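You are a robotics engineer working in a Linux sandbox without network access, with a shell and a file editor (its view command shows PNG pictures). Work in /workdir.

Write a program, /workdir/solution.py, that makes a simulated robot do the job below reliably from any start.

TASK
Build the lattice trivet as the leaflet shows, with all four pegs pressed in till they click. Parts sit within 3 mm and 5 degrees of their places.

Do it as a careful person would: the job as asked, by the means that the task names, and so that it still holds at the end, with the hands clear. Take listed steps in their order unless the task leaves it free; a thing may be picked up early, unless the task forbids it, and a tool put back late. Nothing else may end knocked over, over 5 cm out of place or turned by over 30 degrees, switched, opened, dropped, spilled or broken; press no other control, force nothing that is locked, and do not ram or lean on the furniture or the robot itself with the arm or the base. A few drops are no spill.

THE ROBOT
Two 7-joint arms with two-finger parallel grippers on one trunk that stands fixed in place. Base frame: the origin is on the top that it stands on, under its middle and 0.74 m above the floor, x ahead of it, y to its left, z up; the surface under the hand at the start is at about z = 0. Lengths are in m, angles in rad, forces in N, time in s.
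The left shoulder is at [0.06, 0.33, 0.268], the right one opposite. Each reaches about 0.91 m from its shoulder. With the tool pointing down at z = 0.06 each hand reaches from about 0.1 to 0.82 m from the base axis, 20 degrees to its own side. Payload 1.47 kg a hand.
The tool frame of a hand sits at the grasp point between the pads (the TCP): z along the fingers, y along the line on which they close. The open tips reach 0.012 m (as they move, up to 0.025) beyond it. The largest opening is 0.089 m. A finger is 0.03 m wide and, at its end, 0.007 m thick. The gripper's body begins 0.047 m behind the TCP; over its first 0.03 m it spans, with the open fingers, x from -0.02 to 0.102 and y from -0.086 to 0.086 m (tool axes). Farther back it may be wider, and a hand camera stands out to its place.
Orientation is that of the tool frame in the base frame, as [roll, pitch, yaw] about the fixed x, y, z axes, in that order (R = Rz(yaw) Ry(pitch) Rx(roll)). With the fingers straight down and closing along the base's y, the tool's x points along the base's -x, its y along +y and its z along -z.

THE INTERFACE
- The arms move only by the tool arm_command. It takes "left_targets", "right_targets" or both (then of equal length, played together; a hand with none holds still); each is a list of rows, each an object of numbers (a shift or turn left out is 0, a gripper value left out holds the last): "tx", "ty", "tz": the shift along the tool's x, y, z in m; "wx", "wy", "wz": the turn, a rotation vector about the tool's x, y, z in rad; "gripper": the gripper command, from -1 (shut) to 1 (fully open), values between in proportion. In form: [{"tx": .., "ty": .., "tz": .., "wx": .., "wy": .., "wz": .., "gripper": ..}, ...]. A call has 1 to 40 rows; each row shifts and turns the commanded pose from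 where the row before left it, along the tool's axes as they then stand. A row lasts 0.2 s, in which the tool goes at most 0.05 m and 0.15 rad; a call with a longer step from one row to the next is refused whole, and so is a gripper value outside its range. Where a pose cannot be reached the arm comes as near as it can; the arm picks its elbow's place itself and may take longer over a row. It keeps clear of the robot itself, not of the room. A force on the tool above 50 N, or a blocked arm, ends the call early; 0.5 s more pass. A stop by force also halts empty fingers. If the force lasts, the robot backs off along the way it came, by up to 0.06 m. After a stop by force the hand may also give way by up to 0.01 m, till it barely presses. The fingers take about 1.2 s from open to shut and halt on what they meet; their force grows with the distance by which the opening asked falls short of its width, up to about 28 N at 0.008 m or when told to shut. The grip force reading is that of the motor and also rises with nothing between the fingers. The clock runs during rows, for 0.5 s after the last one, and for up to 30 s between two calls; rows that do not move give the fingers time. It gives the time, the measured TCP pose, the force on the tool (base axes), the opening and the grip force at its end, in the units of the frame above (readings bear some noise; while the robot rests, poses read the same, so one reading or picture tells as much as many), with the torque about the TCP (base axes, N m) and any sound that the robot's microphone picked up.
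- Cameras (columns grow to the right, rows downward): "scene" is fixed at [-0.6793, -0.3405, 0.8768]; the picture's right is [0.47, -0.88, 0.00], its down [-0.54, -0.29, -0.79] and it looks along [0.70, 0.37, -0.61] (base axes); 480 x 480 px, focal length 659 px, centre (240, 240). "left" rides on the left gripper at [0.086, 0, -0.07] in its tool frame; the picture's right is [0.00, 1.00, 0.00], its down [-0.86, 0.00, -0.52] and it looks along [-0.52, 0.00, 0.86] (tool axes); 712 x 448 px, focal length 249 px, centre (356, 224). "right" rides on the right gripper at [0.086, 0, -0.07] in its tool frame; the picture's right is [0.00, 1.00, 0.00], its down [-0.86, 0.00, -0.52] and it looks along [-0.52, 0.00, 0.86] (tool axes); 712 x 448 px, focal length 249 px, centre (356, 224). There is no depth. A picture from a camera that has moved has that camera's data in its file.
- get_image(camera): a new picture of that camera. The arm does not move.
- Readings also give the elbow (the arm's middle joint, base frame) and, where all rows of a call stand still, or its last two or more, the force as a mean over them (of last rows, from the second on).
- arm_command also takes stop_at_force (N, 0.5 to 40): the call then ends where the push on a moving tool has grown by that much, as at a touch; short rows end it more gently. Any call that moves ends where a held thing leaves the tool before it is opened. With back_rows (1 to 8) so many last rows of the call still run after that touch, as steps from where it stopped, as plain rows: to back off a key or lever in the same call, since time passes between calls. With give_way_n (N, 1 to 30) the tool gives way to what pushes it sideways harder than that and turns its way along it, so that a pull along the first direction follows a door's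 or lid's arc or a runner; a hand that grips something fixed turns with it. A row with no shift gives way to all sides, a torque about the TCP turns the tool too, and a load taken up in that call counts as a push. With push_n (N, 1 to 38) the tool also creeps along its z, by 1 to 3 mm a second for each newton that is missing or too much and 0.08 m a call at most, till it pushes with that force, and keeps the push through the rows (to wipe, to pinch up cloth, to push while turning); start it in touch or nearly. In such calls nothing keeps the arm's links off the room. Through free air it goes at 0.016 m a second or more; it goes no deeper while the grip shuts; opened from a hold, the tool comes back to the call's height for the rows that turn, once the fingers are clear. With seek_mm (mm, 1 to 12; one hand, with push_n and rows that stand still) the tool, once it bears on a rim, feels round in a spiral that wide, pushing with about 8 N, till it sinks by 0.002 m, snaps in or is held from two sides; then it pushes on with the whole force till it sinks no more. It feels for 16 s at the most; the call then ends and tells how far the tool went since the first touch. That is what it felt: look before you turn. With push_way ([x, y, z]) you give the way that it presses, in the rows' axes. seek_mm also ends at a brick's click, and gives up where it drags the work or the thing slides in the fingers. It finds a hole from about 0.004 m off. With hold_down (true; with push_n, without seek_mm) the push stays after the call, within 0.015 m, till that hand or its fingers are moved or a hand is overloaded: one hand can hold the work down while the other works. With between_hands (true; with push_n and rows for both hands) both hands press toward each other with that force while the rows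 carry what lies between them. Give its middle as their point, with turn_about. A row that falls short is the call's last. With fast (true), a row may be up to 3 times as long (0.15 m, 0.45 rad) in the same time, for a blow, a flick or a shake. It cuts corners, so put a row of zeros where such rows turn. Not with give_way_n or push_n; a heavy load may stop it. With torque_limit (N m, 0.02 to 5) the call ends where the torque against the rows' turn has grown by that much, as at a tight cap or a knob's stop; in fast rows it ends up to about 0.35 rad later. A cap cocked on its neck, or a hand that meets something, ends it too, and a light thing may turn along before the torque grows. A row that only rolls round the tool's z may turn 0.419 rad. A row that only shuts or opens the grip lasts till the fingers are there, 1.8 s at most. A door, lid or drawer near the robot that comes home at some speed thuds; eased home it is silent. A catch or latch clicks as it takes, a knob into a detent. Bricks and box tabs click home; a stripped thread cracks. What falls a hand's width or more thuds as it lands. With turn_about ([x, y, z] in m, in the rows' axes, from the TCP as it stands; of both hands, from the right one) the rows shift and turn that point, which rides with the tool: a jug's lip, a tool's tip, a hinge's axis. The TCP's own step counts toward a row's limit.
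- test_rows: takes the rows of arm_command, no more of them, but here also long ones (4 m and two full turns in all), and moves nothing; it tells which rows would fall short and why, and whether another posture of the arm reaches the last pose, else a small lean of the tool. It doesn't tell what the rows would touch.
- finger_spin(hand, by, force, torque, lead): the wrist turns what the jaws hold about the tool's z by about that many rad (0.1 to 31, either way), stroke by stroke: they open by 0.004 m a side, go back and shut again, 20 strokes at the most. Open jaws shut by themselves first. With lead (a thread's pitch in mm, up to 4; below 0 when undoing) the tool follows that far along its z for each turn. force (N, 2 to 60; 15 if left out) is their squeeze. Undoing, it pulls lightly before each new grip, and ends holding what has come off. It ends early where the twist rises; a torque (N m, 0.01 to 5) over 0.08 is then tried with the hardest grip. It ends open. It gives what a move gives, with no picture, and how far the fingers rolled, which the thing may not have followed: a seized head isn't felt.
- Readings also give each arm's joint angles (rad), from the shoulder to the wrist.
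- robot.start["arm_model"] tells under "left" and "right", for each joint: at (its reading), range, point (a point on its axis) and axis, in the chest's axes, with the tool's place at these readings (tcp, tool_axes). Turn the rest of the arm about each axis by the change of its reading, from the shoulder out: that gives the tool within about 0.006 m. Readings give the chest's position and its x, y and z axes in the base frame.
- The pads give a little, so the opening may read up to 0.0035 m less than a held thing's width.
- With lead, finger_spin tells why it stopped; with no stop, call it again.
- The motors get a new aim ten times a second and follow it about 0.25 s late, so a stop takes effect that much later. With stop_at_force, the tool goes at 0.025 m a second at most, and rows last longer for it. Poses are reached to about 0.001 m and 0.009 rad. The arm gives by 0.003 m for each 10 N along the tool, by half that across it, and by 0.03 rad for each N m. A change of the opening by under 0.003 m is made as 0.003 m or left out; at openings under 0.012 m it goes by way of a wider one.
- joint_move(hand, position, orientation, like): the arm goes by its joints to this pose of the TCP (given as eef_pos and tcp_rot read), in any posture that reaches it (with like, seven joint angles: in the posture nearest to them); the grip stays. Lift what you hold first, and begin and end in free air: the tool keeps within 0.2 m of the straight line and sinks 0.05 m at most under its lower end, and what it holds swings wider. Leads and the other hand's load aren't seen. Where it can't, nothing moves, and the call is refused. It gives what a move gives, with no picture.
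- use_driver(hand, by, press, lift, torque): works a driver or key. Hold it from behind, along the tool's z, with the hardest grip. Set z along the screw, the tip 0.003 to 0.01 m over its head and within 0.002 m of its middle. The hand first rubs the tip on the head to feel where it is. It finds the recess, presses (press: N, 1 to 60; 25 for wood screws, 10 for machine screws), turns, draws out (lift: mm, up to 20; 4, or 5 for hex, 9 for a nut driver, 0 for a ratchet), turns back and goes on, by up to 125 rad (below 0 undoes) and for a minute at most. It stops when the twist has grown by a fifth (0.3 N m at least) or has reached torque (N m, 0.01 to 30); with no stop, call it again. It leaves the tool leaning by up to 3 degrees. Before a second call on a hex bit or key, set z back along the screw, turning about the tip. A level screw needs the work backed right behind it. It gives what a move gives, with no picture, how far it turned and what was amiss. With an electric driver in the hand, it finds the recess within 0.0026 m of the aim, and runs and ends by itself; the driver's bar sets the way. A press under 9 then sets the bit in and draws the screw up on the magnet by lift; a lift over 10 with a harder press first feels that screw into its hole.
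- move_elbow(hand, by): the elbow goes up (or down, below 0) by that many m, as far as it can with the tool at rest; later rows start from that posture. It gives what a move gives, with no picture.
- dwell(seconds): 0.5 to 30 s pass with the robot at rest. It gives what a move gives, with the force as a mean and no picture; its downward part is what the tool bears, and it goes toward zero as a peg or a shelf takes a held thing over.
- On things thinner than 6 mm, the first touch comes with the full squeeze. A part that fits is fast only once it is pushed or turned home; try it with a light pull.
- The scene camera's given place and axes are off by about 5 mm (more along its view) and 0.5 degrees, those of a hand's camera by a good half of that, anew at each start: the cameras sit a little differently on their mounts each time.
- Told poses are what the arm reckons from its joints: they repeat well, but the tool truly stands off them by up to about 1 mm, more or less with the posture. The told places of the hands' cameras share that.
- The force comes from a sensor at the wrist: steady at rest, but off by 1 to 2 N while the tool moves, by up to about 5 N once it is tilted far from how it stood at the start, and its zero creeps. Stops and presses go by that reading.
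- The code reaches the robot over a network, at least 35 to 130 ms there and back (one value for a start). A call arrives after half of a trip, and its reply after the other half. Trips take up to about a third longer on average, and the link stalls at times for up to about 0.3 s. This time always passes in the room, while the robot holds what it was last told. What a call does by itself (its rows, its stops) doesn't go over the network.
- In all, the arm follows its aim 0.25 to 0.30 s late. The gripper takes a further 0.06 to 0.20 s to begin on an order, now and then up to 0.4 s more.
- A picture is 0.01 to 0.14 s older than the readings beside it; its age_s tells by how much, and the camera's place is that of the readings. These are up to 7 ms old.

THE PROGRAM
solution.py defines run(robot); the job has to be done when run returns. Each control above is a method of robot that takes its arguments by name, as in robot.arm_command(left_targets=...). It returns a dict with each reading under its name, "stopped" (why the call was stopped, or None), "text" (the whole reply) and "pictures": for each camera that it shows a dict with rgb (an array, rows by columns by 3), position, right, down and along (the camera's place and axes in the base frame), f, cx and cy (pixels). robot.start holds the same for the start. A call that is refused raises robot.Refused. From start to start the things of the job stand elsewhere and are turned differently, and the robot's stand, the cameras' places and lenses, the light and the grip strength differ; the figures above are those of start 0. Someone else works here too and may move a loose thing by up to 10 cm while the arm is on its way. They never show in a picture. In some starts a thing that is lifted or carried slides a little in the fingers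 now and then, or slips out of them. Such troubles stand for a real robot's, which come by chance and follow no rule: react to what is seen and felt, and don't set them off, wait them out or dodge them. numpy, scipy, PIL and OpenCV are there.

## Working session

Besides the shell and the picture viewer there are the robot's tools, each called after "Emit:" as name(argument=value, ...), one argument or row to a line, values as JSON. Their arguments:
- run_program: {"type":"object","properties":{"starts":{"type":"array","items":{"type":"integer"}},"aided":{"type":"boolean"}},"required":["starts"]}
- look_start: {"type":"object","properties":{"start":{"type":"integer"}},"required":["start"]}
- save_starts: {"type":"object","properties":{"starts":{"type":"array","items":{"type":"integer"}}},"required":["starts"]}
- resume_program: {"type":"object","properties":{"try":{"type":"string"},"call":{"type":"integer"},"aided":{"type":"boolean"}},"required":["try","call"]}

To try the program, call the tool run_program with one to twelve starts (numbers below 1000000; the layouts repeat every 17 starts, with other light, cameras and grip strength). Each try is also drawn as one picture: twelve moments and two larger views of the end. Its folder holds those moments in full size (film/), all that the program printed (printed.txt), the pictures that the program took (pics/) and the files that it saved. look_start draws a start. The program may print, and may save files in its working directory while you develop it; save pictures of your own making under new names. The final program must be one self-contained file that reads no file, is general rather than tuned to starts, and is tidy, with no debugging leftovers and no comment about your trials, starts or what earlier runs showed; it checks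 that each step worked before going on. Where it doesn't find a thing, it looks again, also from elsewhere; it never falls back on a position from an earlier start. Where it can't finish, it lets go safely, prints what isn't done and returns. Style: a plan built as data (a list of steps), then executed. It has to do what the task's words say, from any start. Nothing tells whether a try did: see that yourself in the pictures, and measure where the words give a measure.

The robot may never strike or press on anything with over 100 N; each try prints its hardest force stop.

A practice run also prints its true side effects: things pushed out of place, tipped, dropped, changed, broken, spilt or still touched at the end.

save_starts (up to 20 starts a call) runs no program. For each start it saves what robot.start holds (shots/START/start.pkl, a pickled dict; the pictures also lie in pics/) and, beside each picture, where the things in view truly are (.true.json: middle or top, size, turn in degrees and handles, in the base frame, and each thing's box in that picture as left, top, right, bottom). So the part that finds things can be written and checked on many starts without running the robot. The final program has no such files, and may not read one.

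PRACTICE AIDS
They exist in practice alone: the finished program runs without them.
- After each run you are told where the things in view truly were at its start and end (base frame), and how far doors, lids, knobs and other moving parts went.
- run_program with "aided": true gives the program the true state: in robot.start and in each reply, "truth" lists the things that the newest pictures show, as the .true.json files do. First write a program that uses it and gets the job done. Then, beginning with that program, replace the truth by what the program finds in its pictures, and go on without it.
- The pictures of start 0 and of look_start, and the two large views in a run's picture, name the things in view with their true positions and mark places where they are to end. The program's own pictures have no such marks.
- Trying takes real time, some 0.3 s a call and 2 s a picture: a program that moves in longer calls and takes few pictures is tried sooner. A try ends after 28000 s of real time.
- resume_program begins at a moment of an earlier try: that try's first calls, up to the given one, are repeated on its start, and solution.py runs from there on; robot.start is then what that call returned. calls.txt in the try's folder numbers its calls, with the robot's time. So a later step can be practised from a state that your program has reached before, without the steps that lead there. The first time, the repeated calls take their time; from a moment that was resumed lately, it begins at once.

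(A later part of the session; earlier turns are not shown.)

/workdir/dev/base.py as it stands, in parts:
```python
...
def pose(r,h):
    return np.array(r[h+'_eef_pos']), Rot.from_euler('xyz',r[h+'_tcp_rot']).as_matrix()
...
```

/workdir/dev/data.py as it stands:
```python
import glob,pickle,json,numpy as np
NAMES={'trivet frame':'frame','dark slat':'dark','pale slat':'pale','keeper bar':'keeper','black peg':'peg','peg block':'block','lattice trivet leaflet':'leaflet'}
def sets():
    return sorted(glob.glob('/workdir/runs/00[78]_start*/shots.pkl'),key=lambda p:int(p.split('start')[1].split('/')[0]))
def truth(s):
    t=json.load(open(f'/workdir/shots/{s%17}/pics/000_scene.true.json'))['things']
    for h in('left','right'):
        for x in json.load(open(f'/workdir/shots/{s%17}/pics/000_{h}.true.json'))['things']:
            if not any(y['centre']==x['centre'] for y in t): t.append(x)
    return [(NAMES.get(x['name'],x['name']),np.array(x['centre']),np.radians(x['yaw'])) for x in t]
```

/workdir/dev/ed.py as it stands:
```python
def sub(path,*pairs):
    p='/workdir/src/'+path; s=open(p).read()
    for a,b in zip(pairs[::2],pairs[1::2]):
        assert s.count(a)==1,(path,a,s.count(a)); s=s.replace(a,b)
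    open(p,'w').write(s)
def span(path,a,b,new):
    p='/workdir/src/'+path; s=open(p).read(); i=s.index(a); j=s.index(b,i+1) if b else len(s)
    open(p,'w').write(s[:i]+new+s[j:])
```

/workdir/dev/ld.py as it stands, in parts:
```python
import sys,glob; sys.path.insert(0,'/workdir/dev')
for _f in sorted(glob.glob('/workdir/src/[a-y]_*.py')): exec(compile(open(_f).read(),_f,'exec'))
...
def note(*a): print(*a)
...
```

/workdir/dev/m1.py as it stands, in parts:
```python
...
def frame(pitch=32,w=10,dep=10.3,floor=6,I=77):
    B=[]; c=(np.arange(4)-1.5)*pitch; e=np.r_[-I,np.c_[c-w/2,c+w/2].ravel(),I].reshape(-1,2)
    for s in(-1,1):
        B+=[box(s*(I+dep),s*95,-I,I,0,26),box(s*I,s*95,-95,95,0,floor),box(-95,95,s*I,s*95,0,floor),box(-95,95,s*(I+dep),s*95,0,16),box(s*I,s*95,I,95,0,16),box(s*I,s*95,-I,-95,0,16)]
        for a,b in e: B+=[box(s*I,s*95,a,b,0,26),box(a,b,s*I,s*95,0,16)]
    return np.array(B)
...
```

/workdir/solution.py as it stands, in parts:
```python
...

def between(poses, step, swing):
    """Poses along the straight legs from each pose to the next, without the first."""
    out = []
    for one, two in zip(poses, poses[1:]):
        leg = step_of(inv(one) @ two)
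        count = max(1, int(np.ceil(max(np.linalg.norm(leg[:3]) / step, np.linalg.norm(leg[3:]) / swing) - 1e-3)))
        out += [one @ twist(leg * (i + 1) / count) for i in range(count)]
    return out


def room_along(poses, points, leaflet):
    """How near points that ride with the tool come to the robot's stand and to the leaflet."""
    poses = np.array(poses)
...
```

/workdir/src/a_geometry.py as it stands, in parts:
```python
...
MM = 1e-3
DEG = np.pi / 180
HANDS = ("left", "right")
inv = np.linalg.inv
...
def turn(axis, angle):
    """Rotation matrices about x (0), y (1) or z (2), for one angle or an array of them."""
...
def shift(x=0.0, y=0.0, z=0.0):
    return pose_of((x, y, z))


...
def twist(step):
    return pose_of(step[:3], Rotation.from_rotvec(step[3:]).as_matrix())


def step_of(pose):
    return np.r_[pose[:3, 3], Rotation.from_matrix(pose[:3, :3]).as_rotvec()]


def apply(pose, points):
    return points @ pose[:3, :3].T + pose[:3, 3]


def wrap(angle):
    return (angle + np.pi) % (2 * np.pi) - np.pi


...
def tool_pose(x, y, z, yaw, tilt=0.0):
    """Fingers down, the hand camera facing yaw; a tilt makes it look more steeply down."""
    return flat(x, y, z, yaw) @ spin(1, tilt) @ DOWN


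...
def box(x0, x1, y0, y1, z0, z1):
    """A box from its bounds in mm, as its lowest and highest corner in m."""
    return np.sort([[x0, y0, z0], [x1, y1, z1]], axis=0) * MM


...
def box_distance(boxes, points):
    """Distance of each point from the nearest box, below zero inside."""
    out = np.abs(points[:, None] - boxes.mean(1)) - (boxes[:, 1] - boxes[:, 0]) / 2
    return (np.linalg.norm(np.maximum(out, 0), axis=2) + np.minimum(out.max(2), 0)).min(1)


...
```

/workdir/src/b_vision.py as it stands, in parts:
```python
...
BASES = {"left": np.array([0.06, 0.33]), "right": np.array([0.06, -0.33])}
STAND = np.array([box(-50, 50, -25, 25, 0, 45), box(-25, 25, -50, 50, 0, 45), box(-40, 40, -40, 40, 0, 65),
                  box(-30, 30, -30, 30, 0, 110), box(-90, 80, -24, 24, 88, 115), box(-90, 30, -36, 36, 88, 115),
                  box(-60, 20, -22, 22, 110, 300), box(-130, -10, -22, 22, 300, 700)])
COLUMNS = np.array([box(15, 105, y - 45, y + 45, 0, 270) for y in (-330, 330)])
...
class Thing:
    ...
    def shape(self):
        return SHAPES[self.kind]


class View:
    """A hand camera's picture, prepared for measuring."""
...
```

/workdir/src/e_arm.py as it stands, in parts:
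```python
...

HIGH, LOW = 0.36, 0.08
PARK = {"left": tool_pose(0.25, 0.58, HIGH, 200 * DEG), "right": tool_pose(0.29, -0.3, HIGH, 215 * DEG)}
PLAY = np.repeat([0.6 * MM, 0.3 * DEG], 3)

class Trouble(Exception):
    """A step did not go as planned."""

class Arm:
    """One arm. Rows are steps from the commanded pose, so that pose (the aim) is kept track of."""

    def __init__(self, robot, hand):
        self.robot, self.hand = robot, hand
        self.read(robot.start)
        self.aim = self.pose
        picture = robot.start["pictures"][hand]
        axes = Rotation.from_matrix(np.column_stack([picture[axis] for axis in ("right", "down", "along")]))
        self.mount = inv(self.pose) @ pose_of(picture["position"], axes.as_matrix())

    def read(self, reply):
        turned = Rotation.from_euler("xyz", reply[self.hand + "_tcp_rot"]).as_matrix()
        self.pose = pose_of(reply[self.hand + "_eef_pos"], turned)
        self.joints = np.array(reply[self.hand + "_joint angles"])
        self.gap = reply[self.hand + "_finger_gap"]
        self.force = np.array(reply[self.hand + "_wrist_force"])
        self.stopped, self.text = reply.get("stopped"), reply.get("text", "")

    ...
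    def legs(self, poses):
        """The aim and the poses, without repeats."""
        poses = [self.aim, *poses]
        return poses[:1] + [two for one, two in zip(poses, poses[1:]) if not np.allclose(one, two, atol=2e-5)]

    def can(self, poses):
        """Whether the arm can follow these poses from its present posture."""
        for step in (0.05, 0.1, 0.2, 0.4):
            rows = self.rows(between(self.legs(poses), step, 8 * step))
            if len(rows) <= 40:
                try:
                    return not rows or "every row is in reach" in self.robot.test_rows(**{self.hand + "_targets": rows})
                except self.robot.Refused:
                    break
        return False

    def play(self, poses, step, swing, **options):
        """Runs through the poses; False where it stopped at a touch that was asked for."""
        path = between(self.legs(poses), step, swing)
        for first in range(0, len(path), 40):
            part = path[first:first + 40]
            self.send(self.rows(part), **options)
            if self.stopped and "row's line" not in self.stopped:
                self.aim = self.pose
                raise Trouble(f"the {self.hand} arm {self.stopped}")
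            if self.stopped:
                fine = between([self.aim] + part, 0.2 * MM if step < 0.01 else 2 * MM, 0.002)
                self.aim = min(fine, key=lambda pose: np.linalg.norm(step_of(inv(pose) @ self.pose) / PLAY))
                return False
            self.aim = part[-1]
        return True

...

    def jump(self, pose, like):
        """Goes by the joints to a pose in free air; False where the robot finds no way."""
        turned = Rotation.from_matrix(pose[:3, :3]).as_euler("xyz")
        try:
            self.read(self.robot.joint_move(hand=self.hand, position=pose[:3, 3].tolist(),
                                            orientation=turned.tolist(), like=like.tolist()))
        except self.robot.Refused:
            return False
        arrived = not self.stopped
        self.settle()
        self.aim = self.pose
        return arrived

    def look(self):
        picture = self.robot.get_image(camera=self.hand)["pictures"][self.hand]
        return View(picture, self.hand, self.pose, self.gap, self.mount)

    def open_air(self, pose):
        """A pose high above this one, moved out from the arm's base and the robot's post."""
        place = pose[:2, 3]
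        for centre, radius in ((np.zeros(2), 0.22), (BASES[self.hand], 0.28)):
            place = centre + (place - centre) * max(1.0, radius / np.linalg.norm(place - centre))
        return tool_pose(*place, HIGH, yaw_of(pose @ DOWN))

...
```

```bash
cd /workdir && mkdir -p old && cp -r src old/src1 && cat > src/d_kinematics.py <<'EOF'


# ---------------------------------------------------------------- the arms' reach and room

SHOULDER_Z = 0.268
UPPER_ARM, FOREARM, WRIST = np.array([[0.0525, 0, 0.293], [-0.0776, 0, 0.3426], [-0.076, 0, 0.2468]])
LOWEST = np.array([-3.054, -2.024, -3.054, -0.052, -3.054, -1.658, -3.054])
HIGHEST = np.array([3.054, 2.059, 3.054, 3.159, 3.054, 3.106, 3.054])
MIRROR = {"left": np.array([-1, 1, -1, 1, -1, 1, -1]), "right": np.ones(7)}
FIXED = np.vstack([STAND, COLUMNS, [box(-20, 140, y - 80, y + 80, 200, 340) for y in (-330, 330)],
                   [box(0, 120, y - 60, y + 60, 0, 15) for y in (-330, 330)]])
# Balls (x, y, z, radius) that fill the gripper, in the tool's frame.
GRIPPER = np.array([(0, 0, 3, 22), (55, 0, -82, 22), (84, 0, -82, 22), (-30, 0, -97, 20),
                    *[(0, y, z, 29) for y in (-28, 28) for z in (-50, -80, -110)],
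                    *[(0, 0, z, 40) for z in (-150, -195, -240)]]) * MM
LIMB_RADIUS = 0.047
CLUTTER = 34 * MM
COMPASS = turn(2, np.arange(24) * np.pi / 12)[:, :2, 0]
UNSAFE = 6.0


def chain(hand, joints):
    """For a batch of postures: the tool's poses, and points on the arm's middle line from the elbow on."""
    a = (joints * MIRROR[hand]).T
    axes = turn(2, a[0]) @ turn(1, a[1]) @ turn(2, a[2])
    elbow = np.r_[BASES[hand], SHOULDER_Z] + axes @ UPPER_ARM
    axes = axes @ turn(1, a[3])
    bend, wrist = elbow + axes[:, :, 0] * FOREARM[0], elbow + axes @ FOREARM
    axes = axes @ turn(2, a[4]) @ turn(1, a[5])
    tools = np.tile(np.eye(4), (len(joints), 1, 1))
    tools[:, :3, :3], tools[:, :3, 3] = axes @ turn(2, a[6] - np.pi), wrist + axes @ WRIST
    return tools, np.stack([elbow, *np.linspace(bend, wrist, 6)], axis=1)


def postures(hand, tool):
    """Joint angles that put the tool at a pose, sampled along the arm's self-motion."""
    a7 = np.linspace(-3.05, 3.05, 163)
    wrist_axes = tool[:3, :3] @ turn(2, np.pi - a7)
    back = np.einsum("nji,nj->ni", wrist_axes, np.r_[BASES[hand], SHOULDER_Z] - tool[:3, 3] + wrist_axes @ WRIST)
    upper, fore = np.linalg.norm(UPPER_ARM), np.linalg.norm(FOREARM)
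    found = []
    with np.errstate(invalid="ignore"):
        a4 = np.arccos(((back ** 2).sum(1) - upper ** 2 - fore ** 2) / (2 * upper * fore))
        a4 += np.arcsin(UPPER_ARM[0] / upper) - np.arcsin(FOREARM[0] / fore)
        back4 = -(turn(1, -a4) @ UPPER_ARM + FOREARM)
        for side in (1, -1):
            a6 = side * np.arccos(back4[:, 2] / np.hypot(back[:, 0], back[:, 2])) - np.arctan2(back[:, 0], back[:, 2])
            back5 = np.einsum("nij,nj->ni", turn(1, a6), back)
            a5 = np.arctan2(back4[:, 1], back4[:, 0]) - np.arctan2(back5[:, 1], back5[:, 0])
            axes = wrist_axes @ turn(1, -a6) @ turn(2, -a5) @ turn(1, -a4)
            for s in (1, -1):
                found.append(np.c_[np.arctan2(s * axes[:, 1, 2], s * axes[:, 0, 2]), s * np.arccos(axes[:, 2, 2]),
                                   np.arctan2(s * axes[:, 2, 1], -s * axes[:, 2, 0]), a4, wrap(a5), wrap(a6), a7])
    joints = np.vstack(found) * MIRROR[hand]
    return joints[((joints > LOWEST) & (joints < HIGHEST)).all(1)]


def nearest_posture(hand, tool, like):
    joints = postures(hand, tool)
    change = ((joints - like) ** 2).sum(1)
    return joints[change.argmin()] if len(joints) and change.min() < 4 else None


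def strain(joints):
    """How far postures are from the plain one, with the elbow up and no joint near its end."""
    margin = np.minimum(joints - LOWEST, HIGHEST - joints)
    return joints[..., 2] ** 2 + joints[..., 4] ** 2 + 60 * (np.maximum(0, 0.25 - margin) ** 2).sum(-1)


def crowding(room):
    return 40 * np.maximum(0, 0.04 - room) + 300 * np.maximum(0, 0.012 - room)


def balls(hand, joints, riding):
    """The centres and radii of balls that fill the arm and what rides on its tool, for a batch of postures."""
    tools, limb = chain(hand, joints)
    carried = riding[:, :3] @ tools[:, :3, :3].transpose(0, 2, 1) + tools[:, None, :3, 3]
    return np.concatenate([limb, carried], axis=1), np.r_[[LIMB_RADIUS] * limb.shape[1], riding[:, 3]]


class Room:
    """What an arm has to keep clear of. Walls may stand anywhere outside the spots known to be free."""

    def __init__(self):
        self.leaflet = None
        self.bounds = np.max([COMPASS @ base + 0.22 for base in BASES.values()], axis=0)

    def open_up(self, pose, radius=0.15):
        self.bounds = np.maximum(self.bounds, COMPASS @ pose[:2, 3] + radius)

    def clearance(self, hand, joints, riding=GRIPPER, other=None, floor=-1.0):
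        """The least room round the arm in each posture; the other arm is given by its balls."""
        centres, radii = balls(hand, joints, riding)
        points = centres.reshape(-1, 3)
        room = [box_distance(FIXED, points), (self.bounds - points[:, :2] @ COMPASS.T).min(1) + 0.04]
        if self.leaflet:
            room.append(box_distance(self.leaflet.shape.boxes, apply(inv(self.leaflet.pose), points)) - 5 * MM)
        if other:
            room.append((np.linalg.norm(points[:, None] - other[0], axis=2) - other[1]).min(1) - 0.02)
        room = np.min(room, axis=0).reshape(centres.shape[:2]) - radii
        return np.minimum(room, 4 * (centres[..., 2] - radii - floor)).min(1)

    def stance(self, hand, tool, hover=0.0, other=None):
        """The cost of working at a pose, and the best posture that far above it."""
        joints = postures(hand, tool)
        joints = joints[strain(joints).argsort()[:90]]
        if len(joints) == 0:
            return np.inf, None
        costs = 0.5 * strain(joints) + crowding(self.clearance(hand, joints, other=other))
        above = nearest_posture(hand, shift(z=hover) @ tool, joints[costs.argmin()])
        if above is None:
            return np.inf, None
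        return max(costs.min(), crowding(self.clearance(hand, above[None], other=other))[0]), above

    def route(self, hand, start, goal, riding, other):
        """Postures that lead from one posture to another clear of everything, or None."""
        least = min(0.012, self.clearance(hand, np.array([start, goal]), riding, other, CLUTTER).min() - 4 * MM)

        def leg(one, two):
            length = np.abs(two - one).max()
            room = self.clearance(hand, np.linspace(one, two, 3 + int(length / 0.05)), riding, other, CLUTTER)
            return 0.3 + length * (0.3 + crowding(room).mean()) + 100 * (room.min() < least)

        def exits(end):
            tool = chain(hand, end[None])[0][0]
            steps = [(0, 0, z) for z in (0.05, 0.12, 0.25)] + [(*(0.1 * d), z) for d in COMPASS[::3] for z in (0.03, 0.2)]
            vias = [nearest_posture(hand, shift(*step) @ tool, end) for step in steps]
            return [(0.0, end)] + [(leg(end, via), via) for via in vias if via is not None]

        best = (100, None)
        for (out, one), (back, two) in sorted(itertools.product(exits(start), exits(goal)), key=lambda p: p[0][0] + p[1][0]):
            if out + back + 0.3 + 0.3 * np.abs(two - one).max() < best[0]:
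                best = min(best, (out + back + leg(one, two), [start, one, two, goal]), key=lambda way: way[0])
        if best[1] is None:
            return None
        return [joints for one, two in zip(best[1], best[1][1:]) if one is not two
                for joints in np.linspace(one, two, 2 + int(np.abs(two - one)[:6].max() / 1.2))[1:]]
EOF
python - <<'EOF'
import sys; sys.path.insert(0,'/workdir/dev')
from ed import *
sub('e_arm.py','''HIGH, LOW = 0.36, 0.08
PARK = {"left": tool_pose(0.25, 0.58, HIGH, 200 * DEG), "right": tool_pose(0.29, -0.3, HIGH, 215 * DEG)}
''','''HIGH, LOW = 0.36, 0.08
''','''class Arm:
''','''def between(poses, step, swing):
    """Poses along the straight legs from each pose to the next, without the first."""
    out = []
    for one, two in zip(poses, poses[1:]):
        leg = step_of(inv(one) @ two)
        count = max(1, int(np.ceil(max(np.linalg.norm(leg[:3]) / step, np.linalg.norm(leg[3:]) / swing) - 1e-3)))
        out += [one @ twist(leg * (i + 1) / count) for i in range(count)]
    return out


class Arm:
''','''        self.aim = self.pose
        picture =''','''        self.aim, self.riding = self.pose, GRIPPER
        picture =''')
span('e_arm.py','    def can(self','    def play(','''    def can(self, *poses):
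        """Whether the arm can follow these poses by rows from its present posture."""
        rows = self.rows(between(self.legs(poses), 0.02, 0.14))
        return not rows or "every row is in reach" in self.robot.test_rows(**{self.hand + "_targets": rows})

''')
span('e_arm.py','    def jump(self',None,'''    def jump(self, pose, like):
        """Goes by the joints to a pose in free air; False where the robot refuses."""
        turned = Rotation.from_matrix(pose[:3, :3]).as_euler("xyz")
        try:
            self.read(self.robot.joint_move(hand=self.hand, position=pose[:3, 3].tolist(),
                                            orientation=turned.tolist(), like=like.tolist()))
        except self.robot.Refused as refusal:
            note("refused", str(refusal)[:200])
            return False
        self.aim = self.pose
        note("jump", self.hand, pose[:3, 3], like, np.abs(self.joints - like).max())
        if self.stopped:
            raise Trouble(f"the {self.hand} arm {self.stopped}")
        return True

    def balls(self):
        centres, radii = balls(self.hand, self.joints[None], self.riding)
        return centres[0], radii

    def look(self):
        picture = self.robot.get_image(camera=self.hand)["pictures"][self.hand]
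        return View(picture, self.hand, self.pose, self.gap, self.mount)
''')
EOF
cat > dev/p1.py <<'EOF'
from ld import *
tool=tool_pose(0.3,0.1,0.1,2.0,0.2)
for h in HANDS:
    J=postures(h,tool); print(len(J),np.abs(chain(h,J)[0]-tool).max())
J=np.array([[1.023, -0.846, -0.75, 2.311, -0.538, 1.531, -2.648]]); print(chain('left',J)[0][0],chain('left',J)[1][0,0])
import pickle
for s in range(17):
    st=pickle.load(open(f'/workdir/shots/{s}/start.pkl','rb')); print(s,st['left_eef_pos'],st['right_eef_pos'],round(st['left_tcp_rot'][2],2),round(st['right_tcp_rot'][2],2))
print([x for x in json.load(open('/workdir/shots/0/pics/000_scene.true.json'))['things'] if 'leaf' in x['name'] or 'peg' in x['name']][:2])
EOF
cd dev && python p1.py
```

```text
224 1.3322676295501878e-15
152 8.604228440844963e-16
[[-1.    0.   -0.    0.38]
 [ 0.    1.    0.    0.35]
 [ 0.    0.   -1.    0.3 ]
 [ 0.    0.    0.    1.  ]] [-0.01  0.51  0.49]
0 [0.3789, 0.3498, 0.2966] [0.4622, -0.0226, 0.3491] 3.14 -3.14
1 [0.3991, 0.4466, 0.3006] [0.4623, 0.0245, 0.3118] -3.14 -3.14
2 [0.4544, 0.4272, 0.3204] [0.3867, -0.0625, 0.2742] 3.14 -3.14
3 [0.2485, 0.6834, 0.3009] [0.4912, -0.0046, 0.3169] 3.14 3.14
4 [0.4411, 0.388, 0.2526] [0.4624, 0.0136, 0.2487] -3.14 3.14
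5 [0.4133, 0.4837, 0.3378] [0.4622, 0.0051, 0.3311] 3.14 -3.14
6 [0.3957, 0.4169, 0.3103] [0.3876, -0.0576, 0.2985] 3.14 3.14
7 [0.3934, 0.4471, 0.2952] [0.4629, 0.0069, 0.2919] -3.13 3.14
8 [0.5122, 0.3963, 0.2414] [0.479, -0.1076, 0.2656] -3.14 3.14
9 [0.374, 0.2727, 0.3153] [0.4515, -0.1005, 0.2719] 3.14 3.14
10 [0.4587, 0.3655, 0.27] [0.4887, -0.0514, 0.2637] 3.14 3.14
11 [0.4637, 0.4324, 0.3056] [0.4625, 0.0086, 0.2414] 3.14 -3.14
12 [0.0689, 0.7304, 0.3411] [0.4624, 0.0151, 0.2745] 3.14 3.14
13 [0.4227, 0.4815, 0.2718] [0.4544, 0.0866, 0.2667] -3.14 -3.14
14 [0.4129, 0.5026, 0.2908] [0.3884, 0.0533, 0.2811] -3.14 3.14
15 [0.3801, 0.2636, 0.3173] [0.4971, -0.1006, 0.2505] 3.14 3.14
16 [0.4249, 0.4012, 0.2799] [0.3891, -0.0372, 0.3167] 3.14 -3.14
[{'name': 'black peg', 'centre': [0.46, 0.095, 0.019], 'size': [0.016, 0.016, 0.03], 'yaw': -142.0, 'tilt': 0, 'foot_top_z': [0.004, 0.034], 'box': [307, 205, 314, 214]}, {'name': 'black peg', 'centre': [0.421, 0.065, 0.019], 'size': [0.016, 0.016, 0.03], 'yaw': -142.0, 'tilt': 0, 'foot_top_z': [0.004, 0.034], 'box': [313, 218, 320, 227]}]
```

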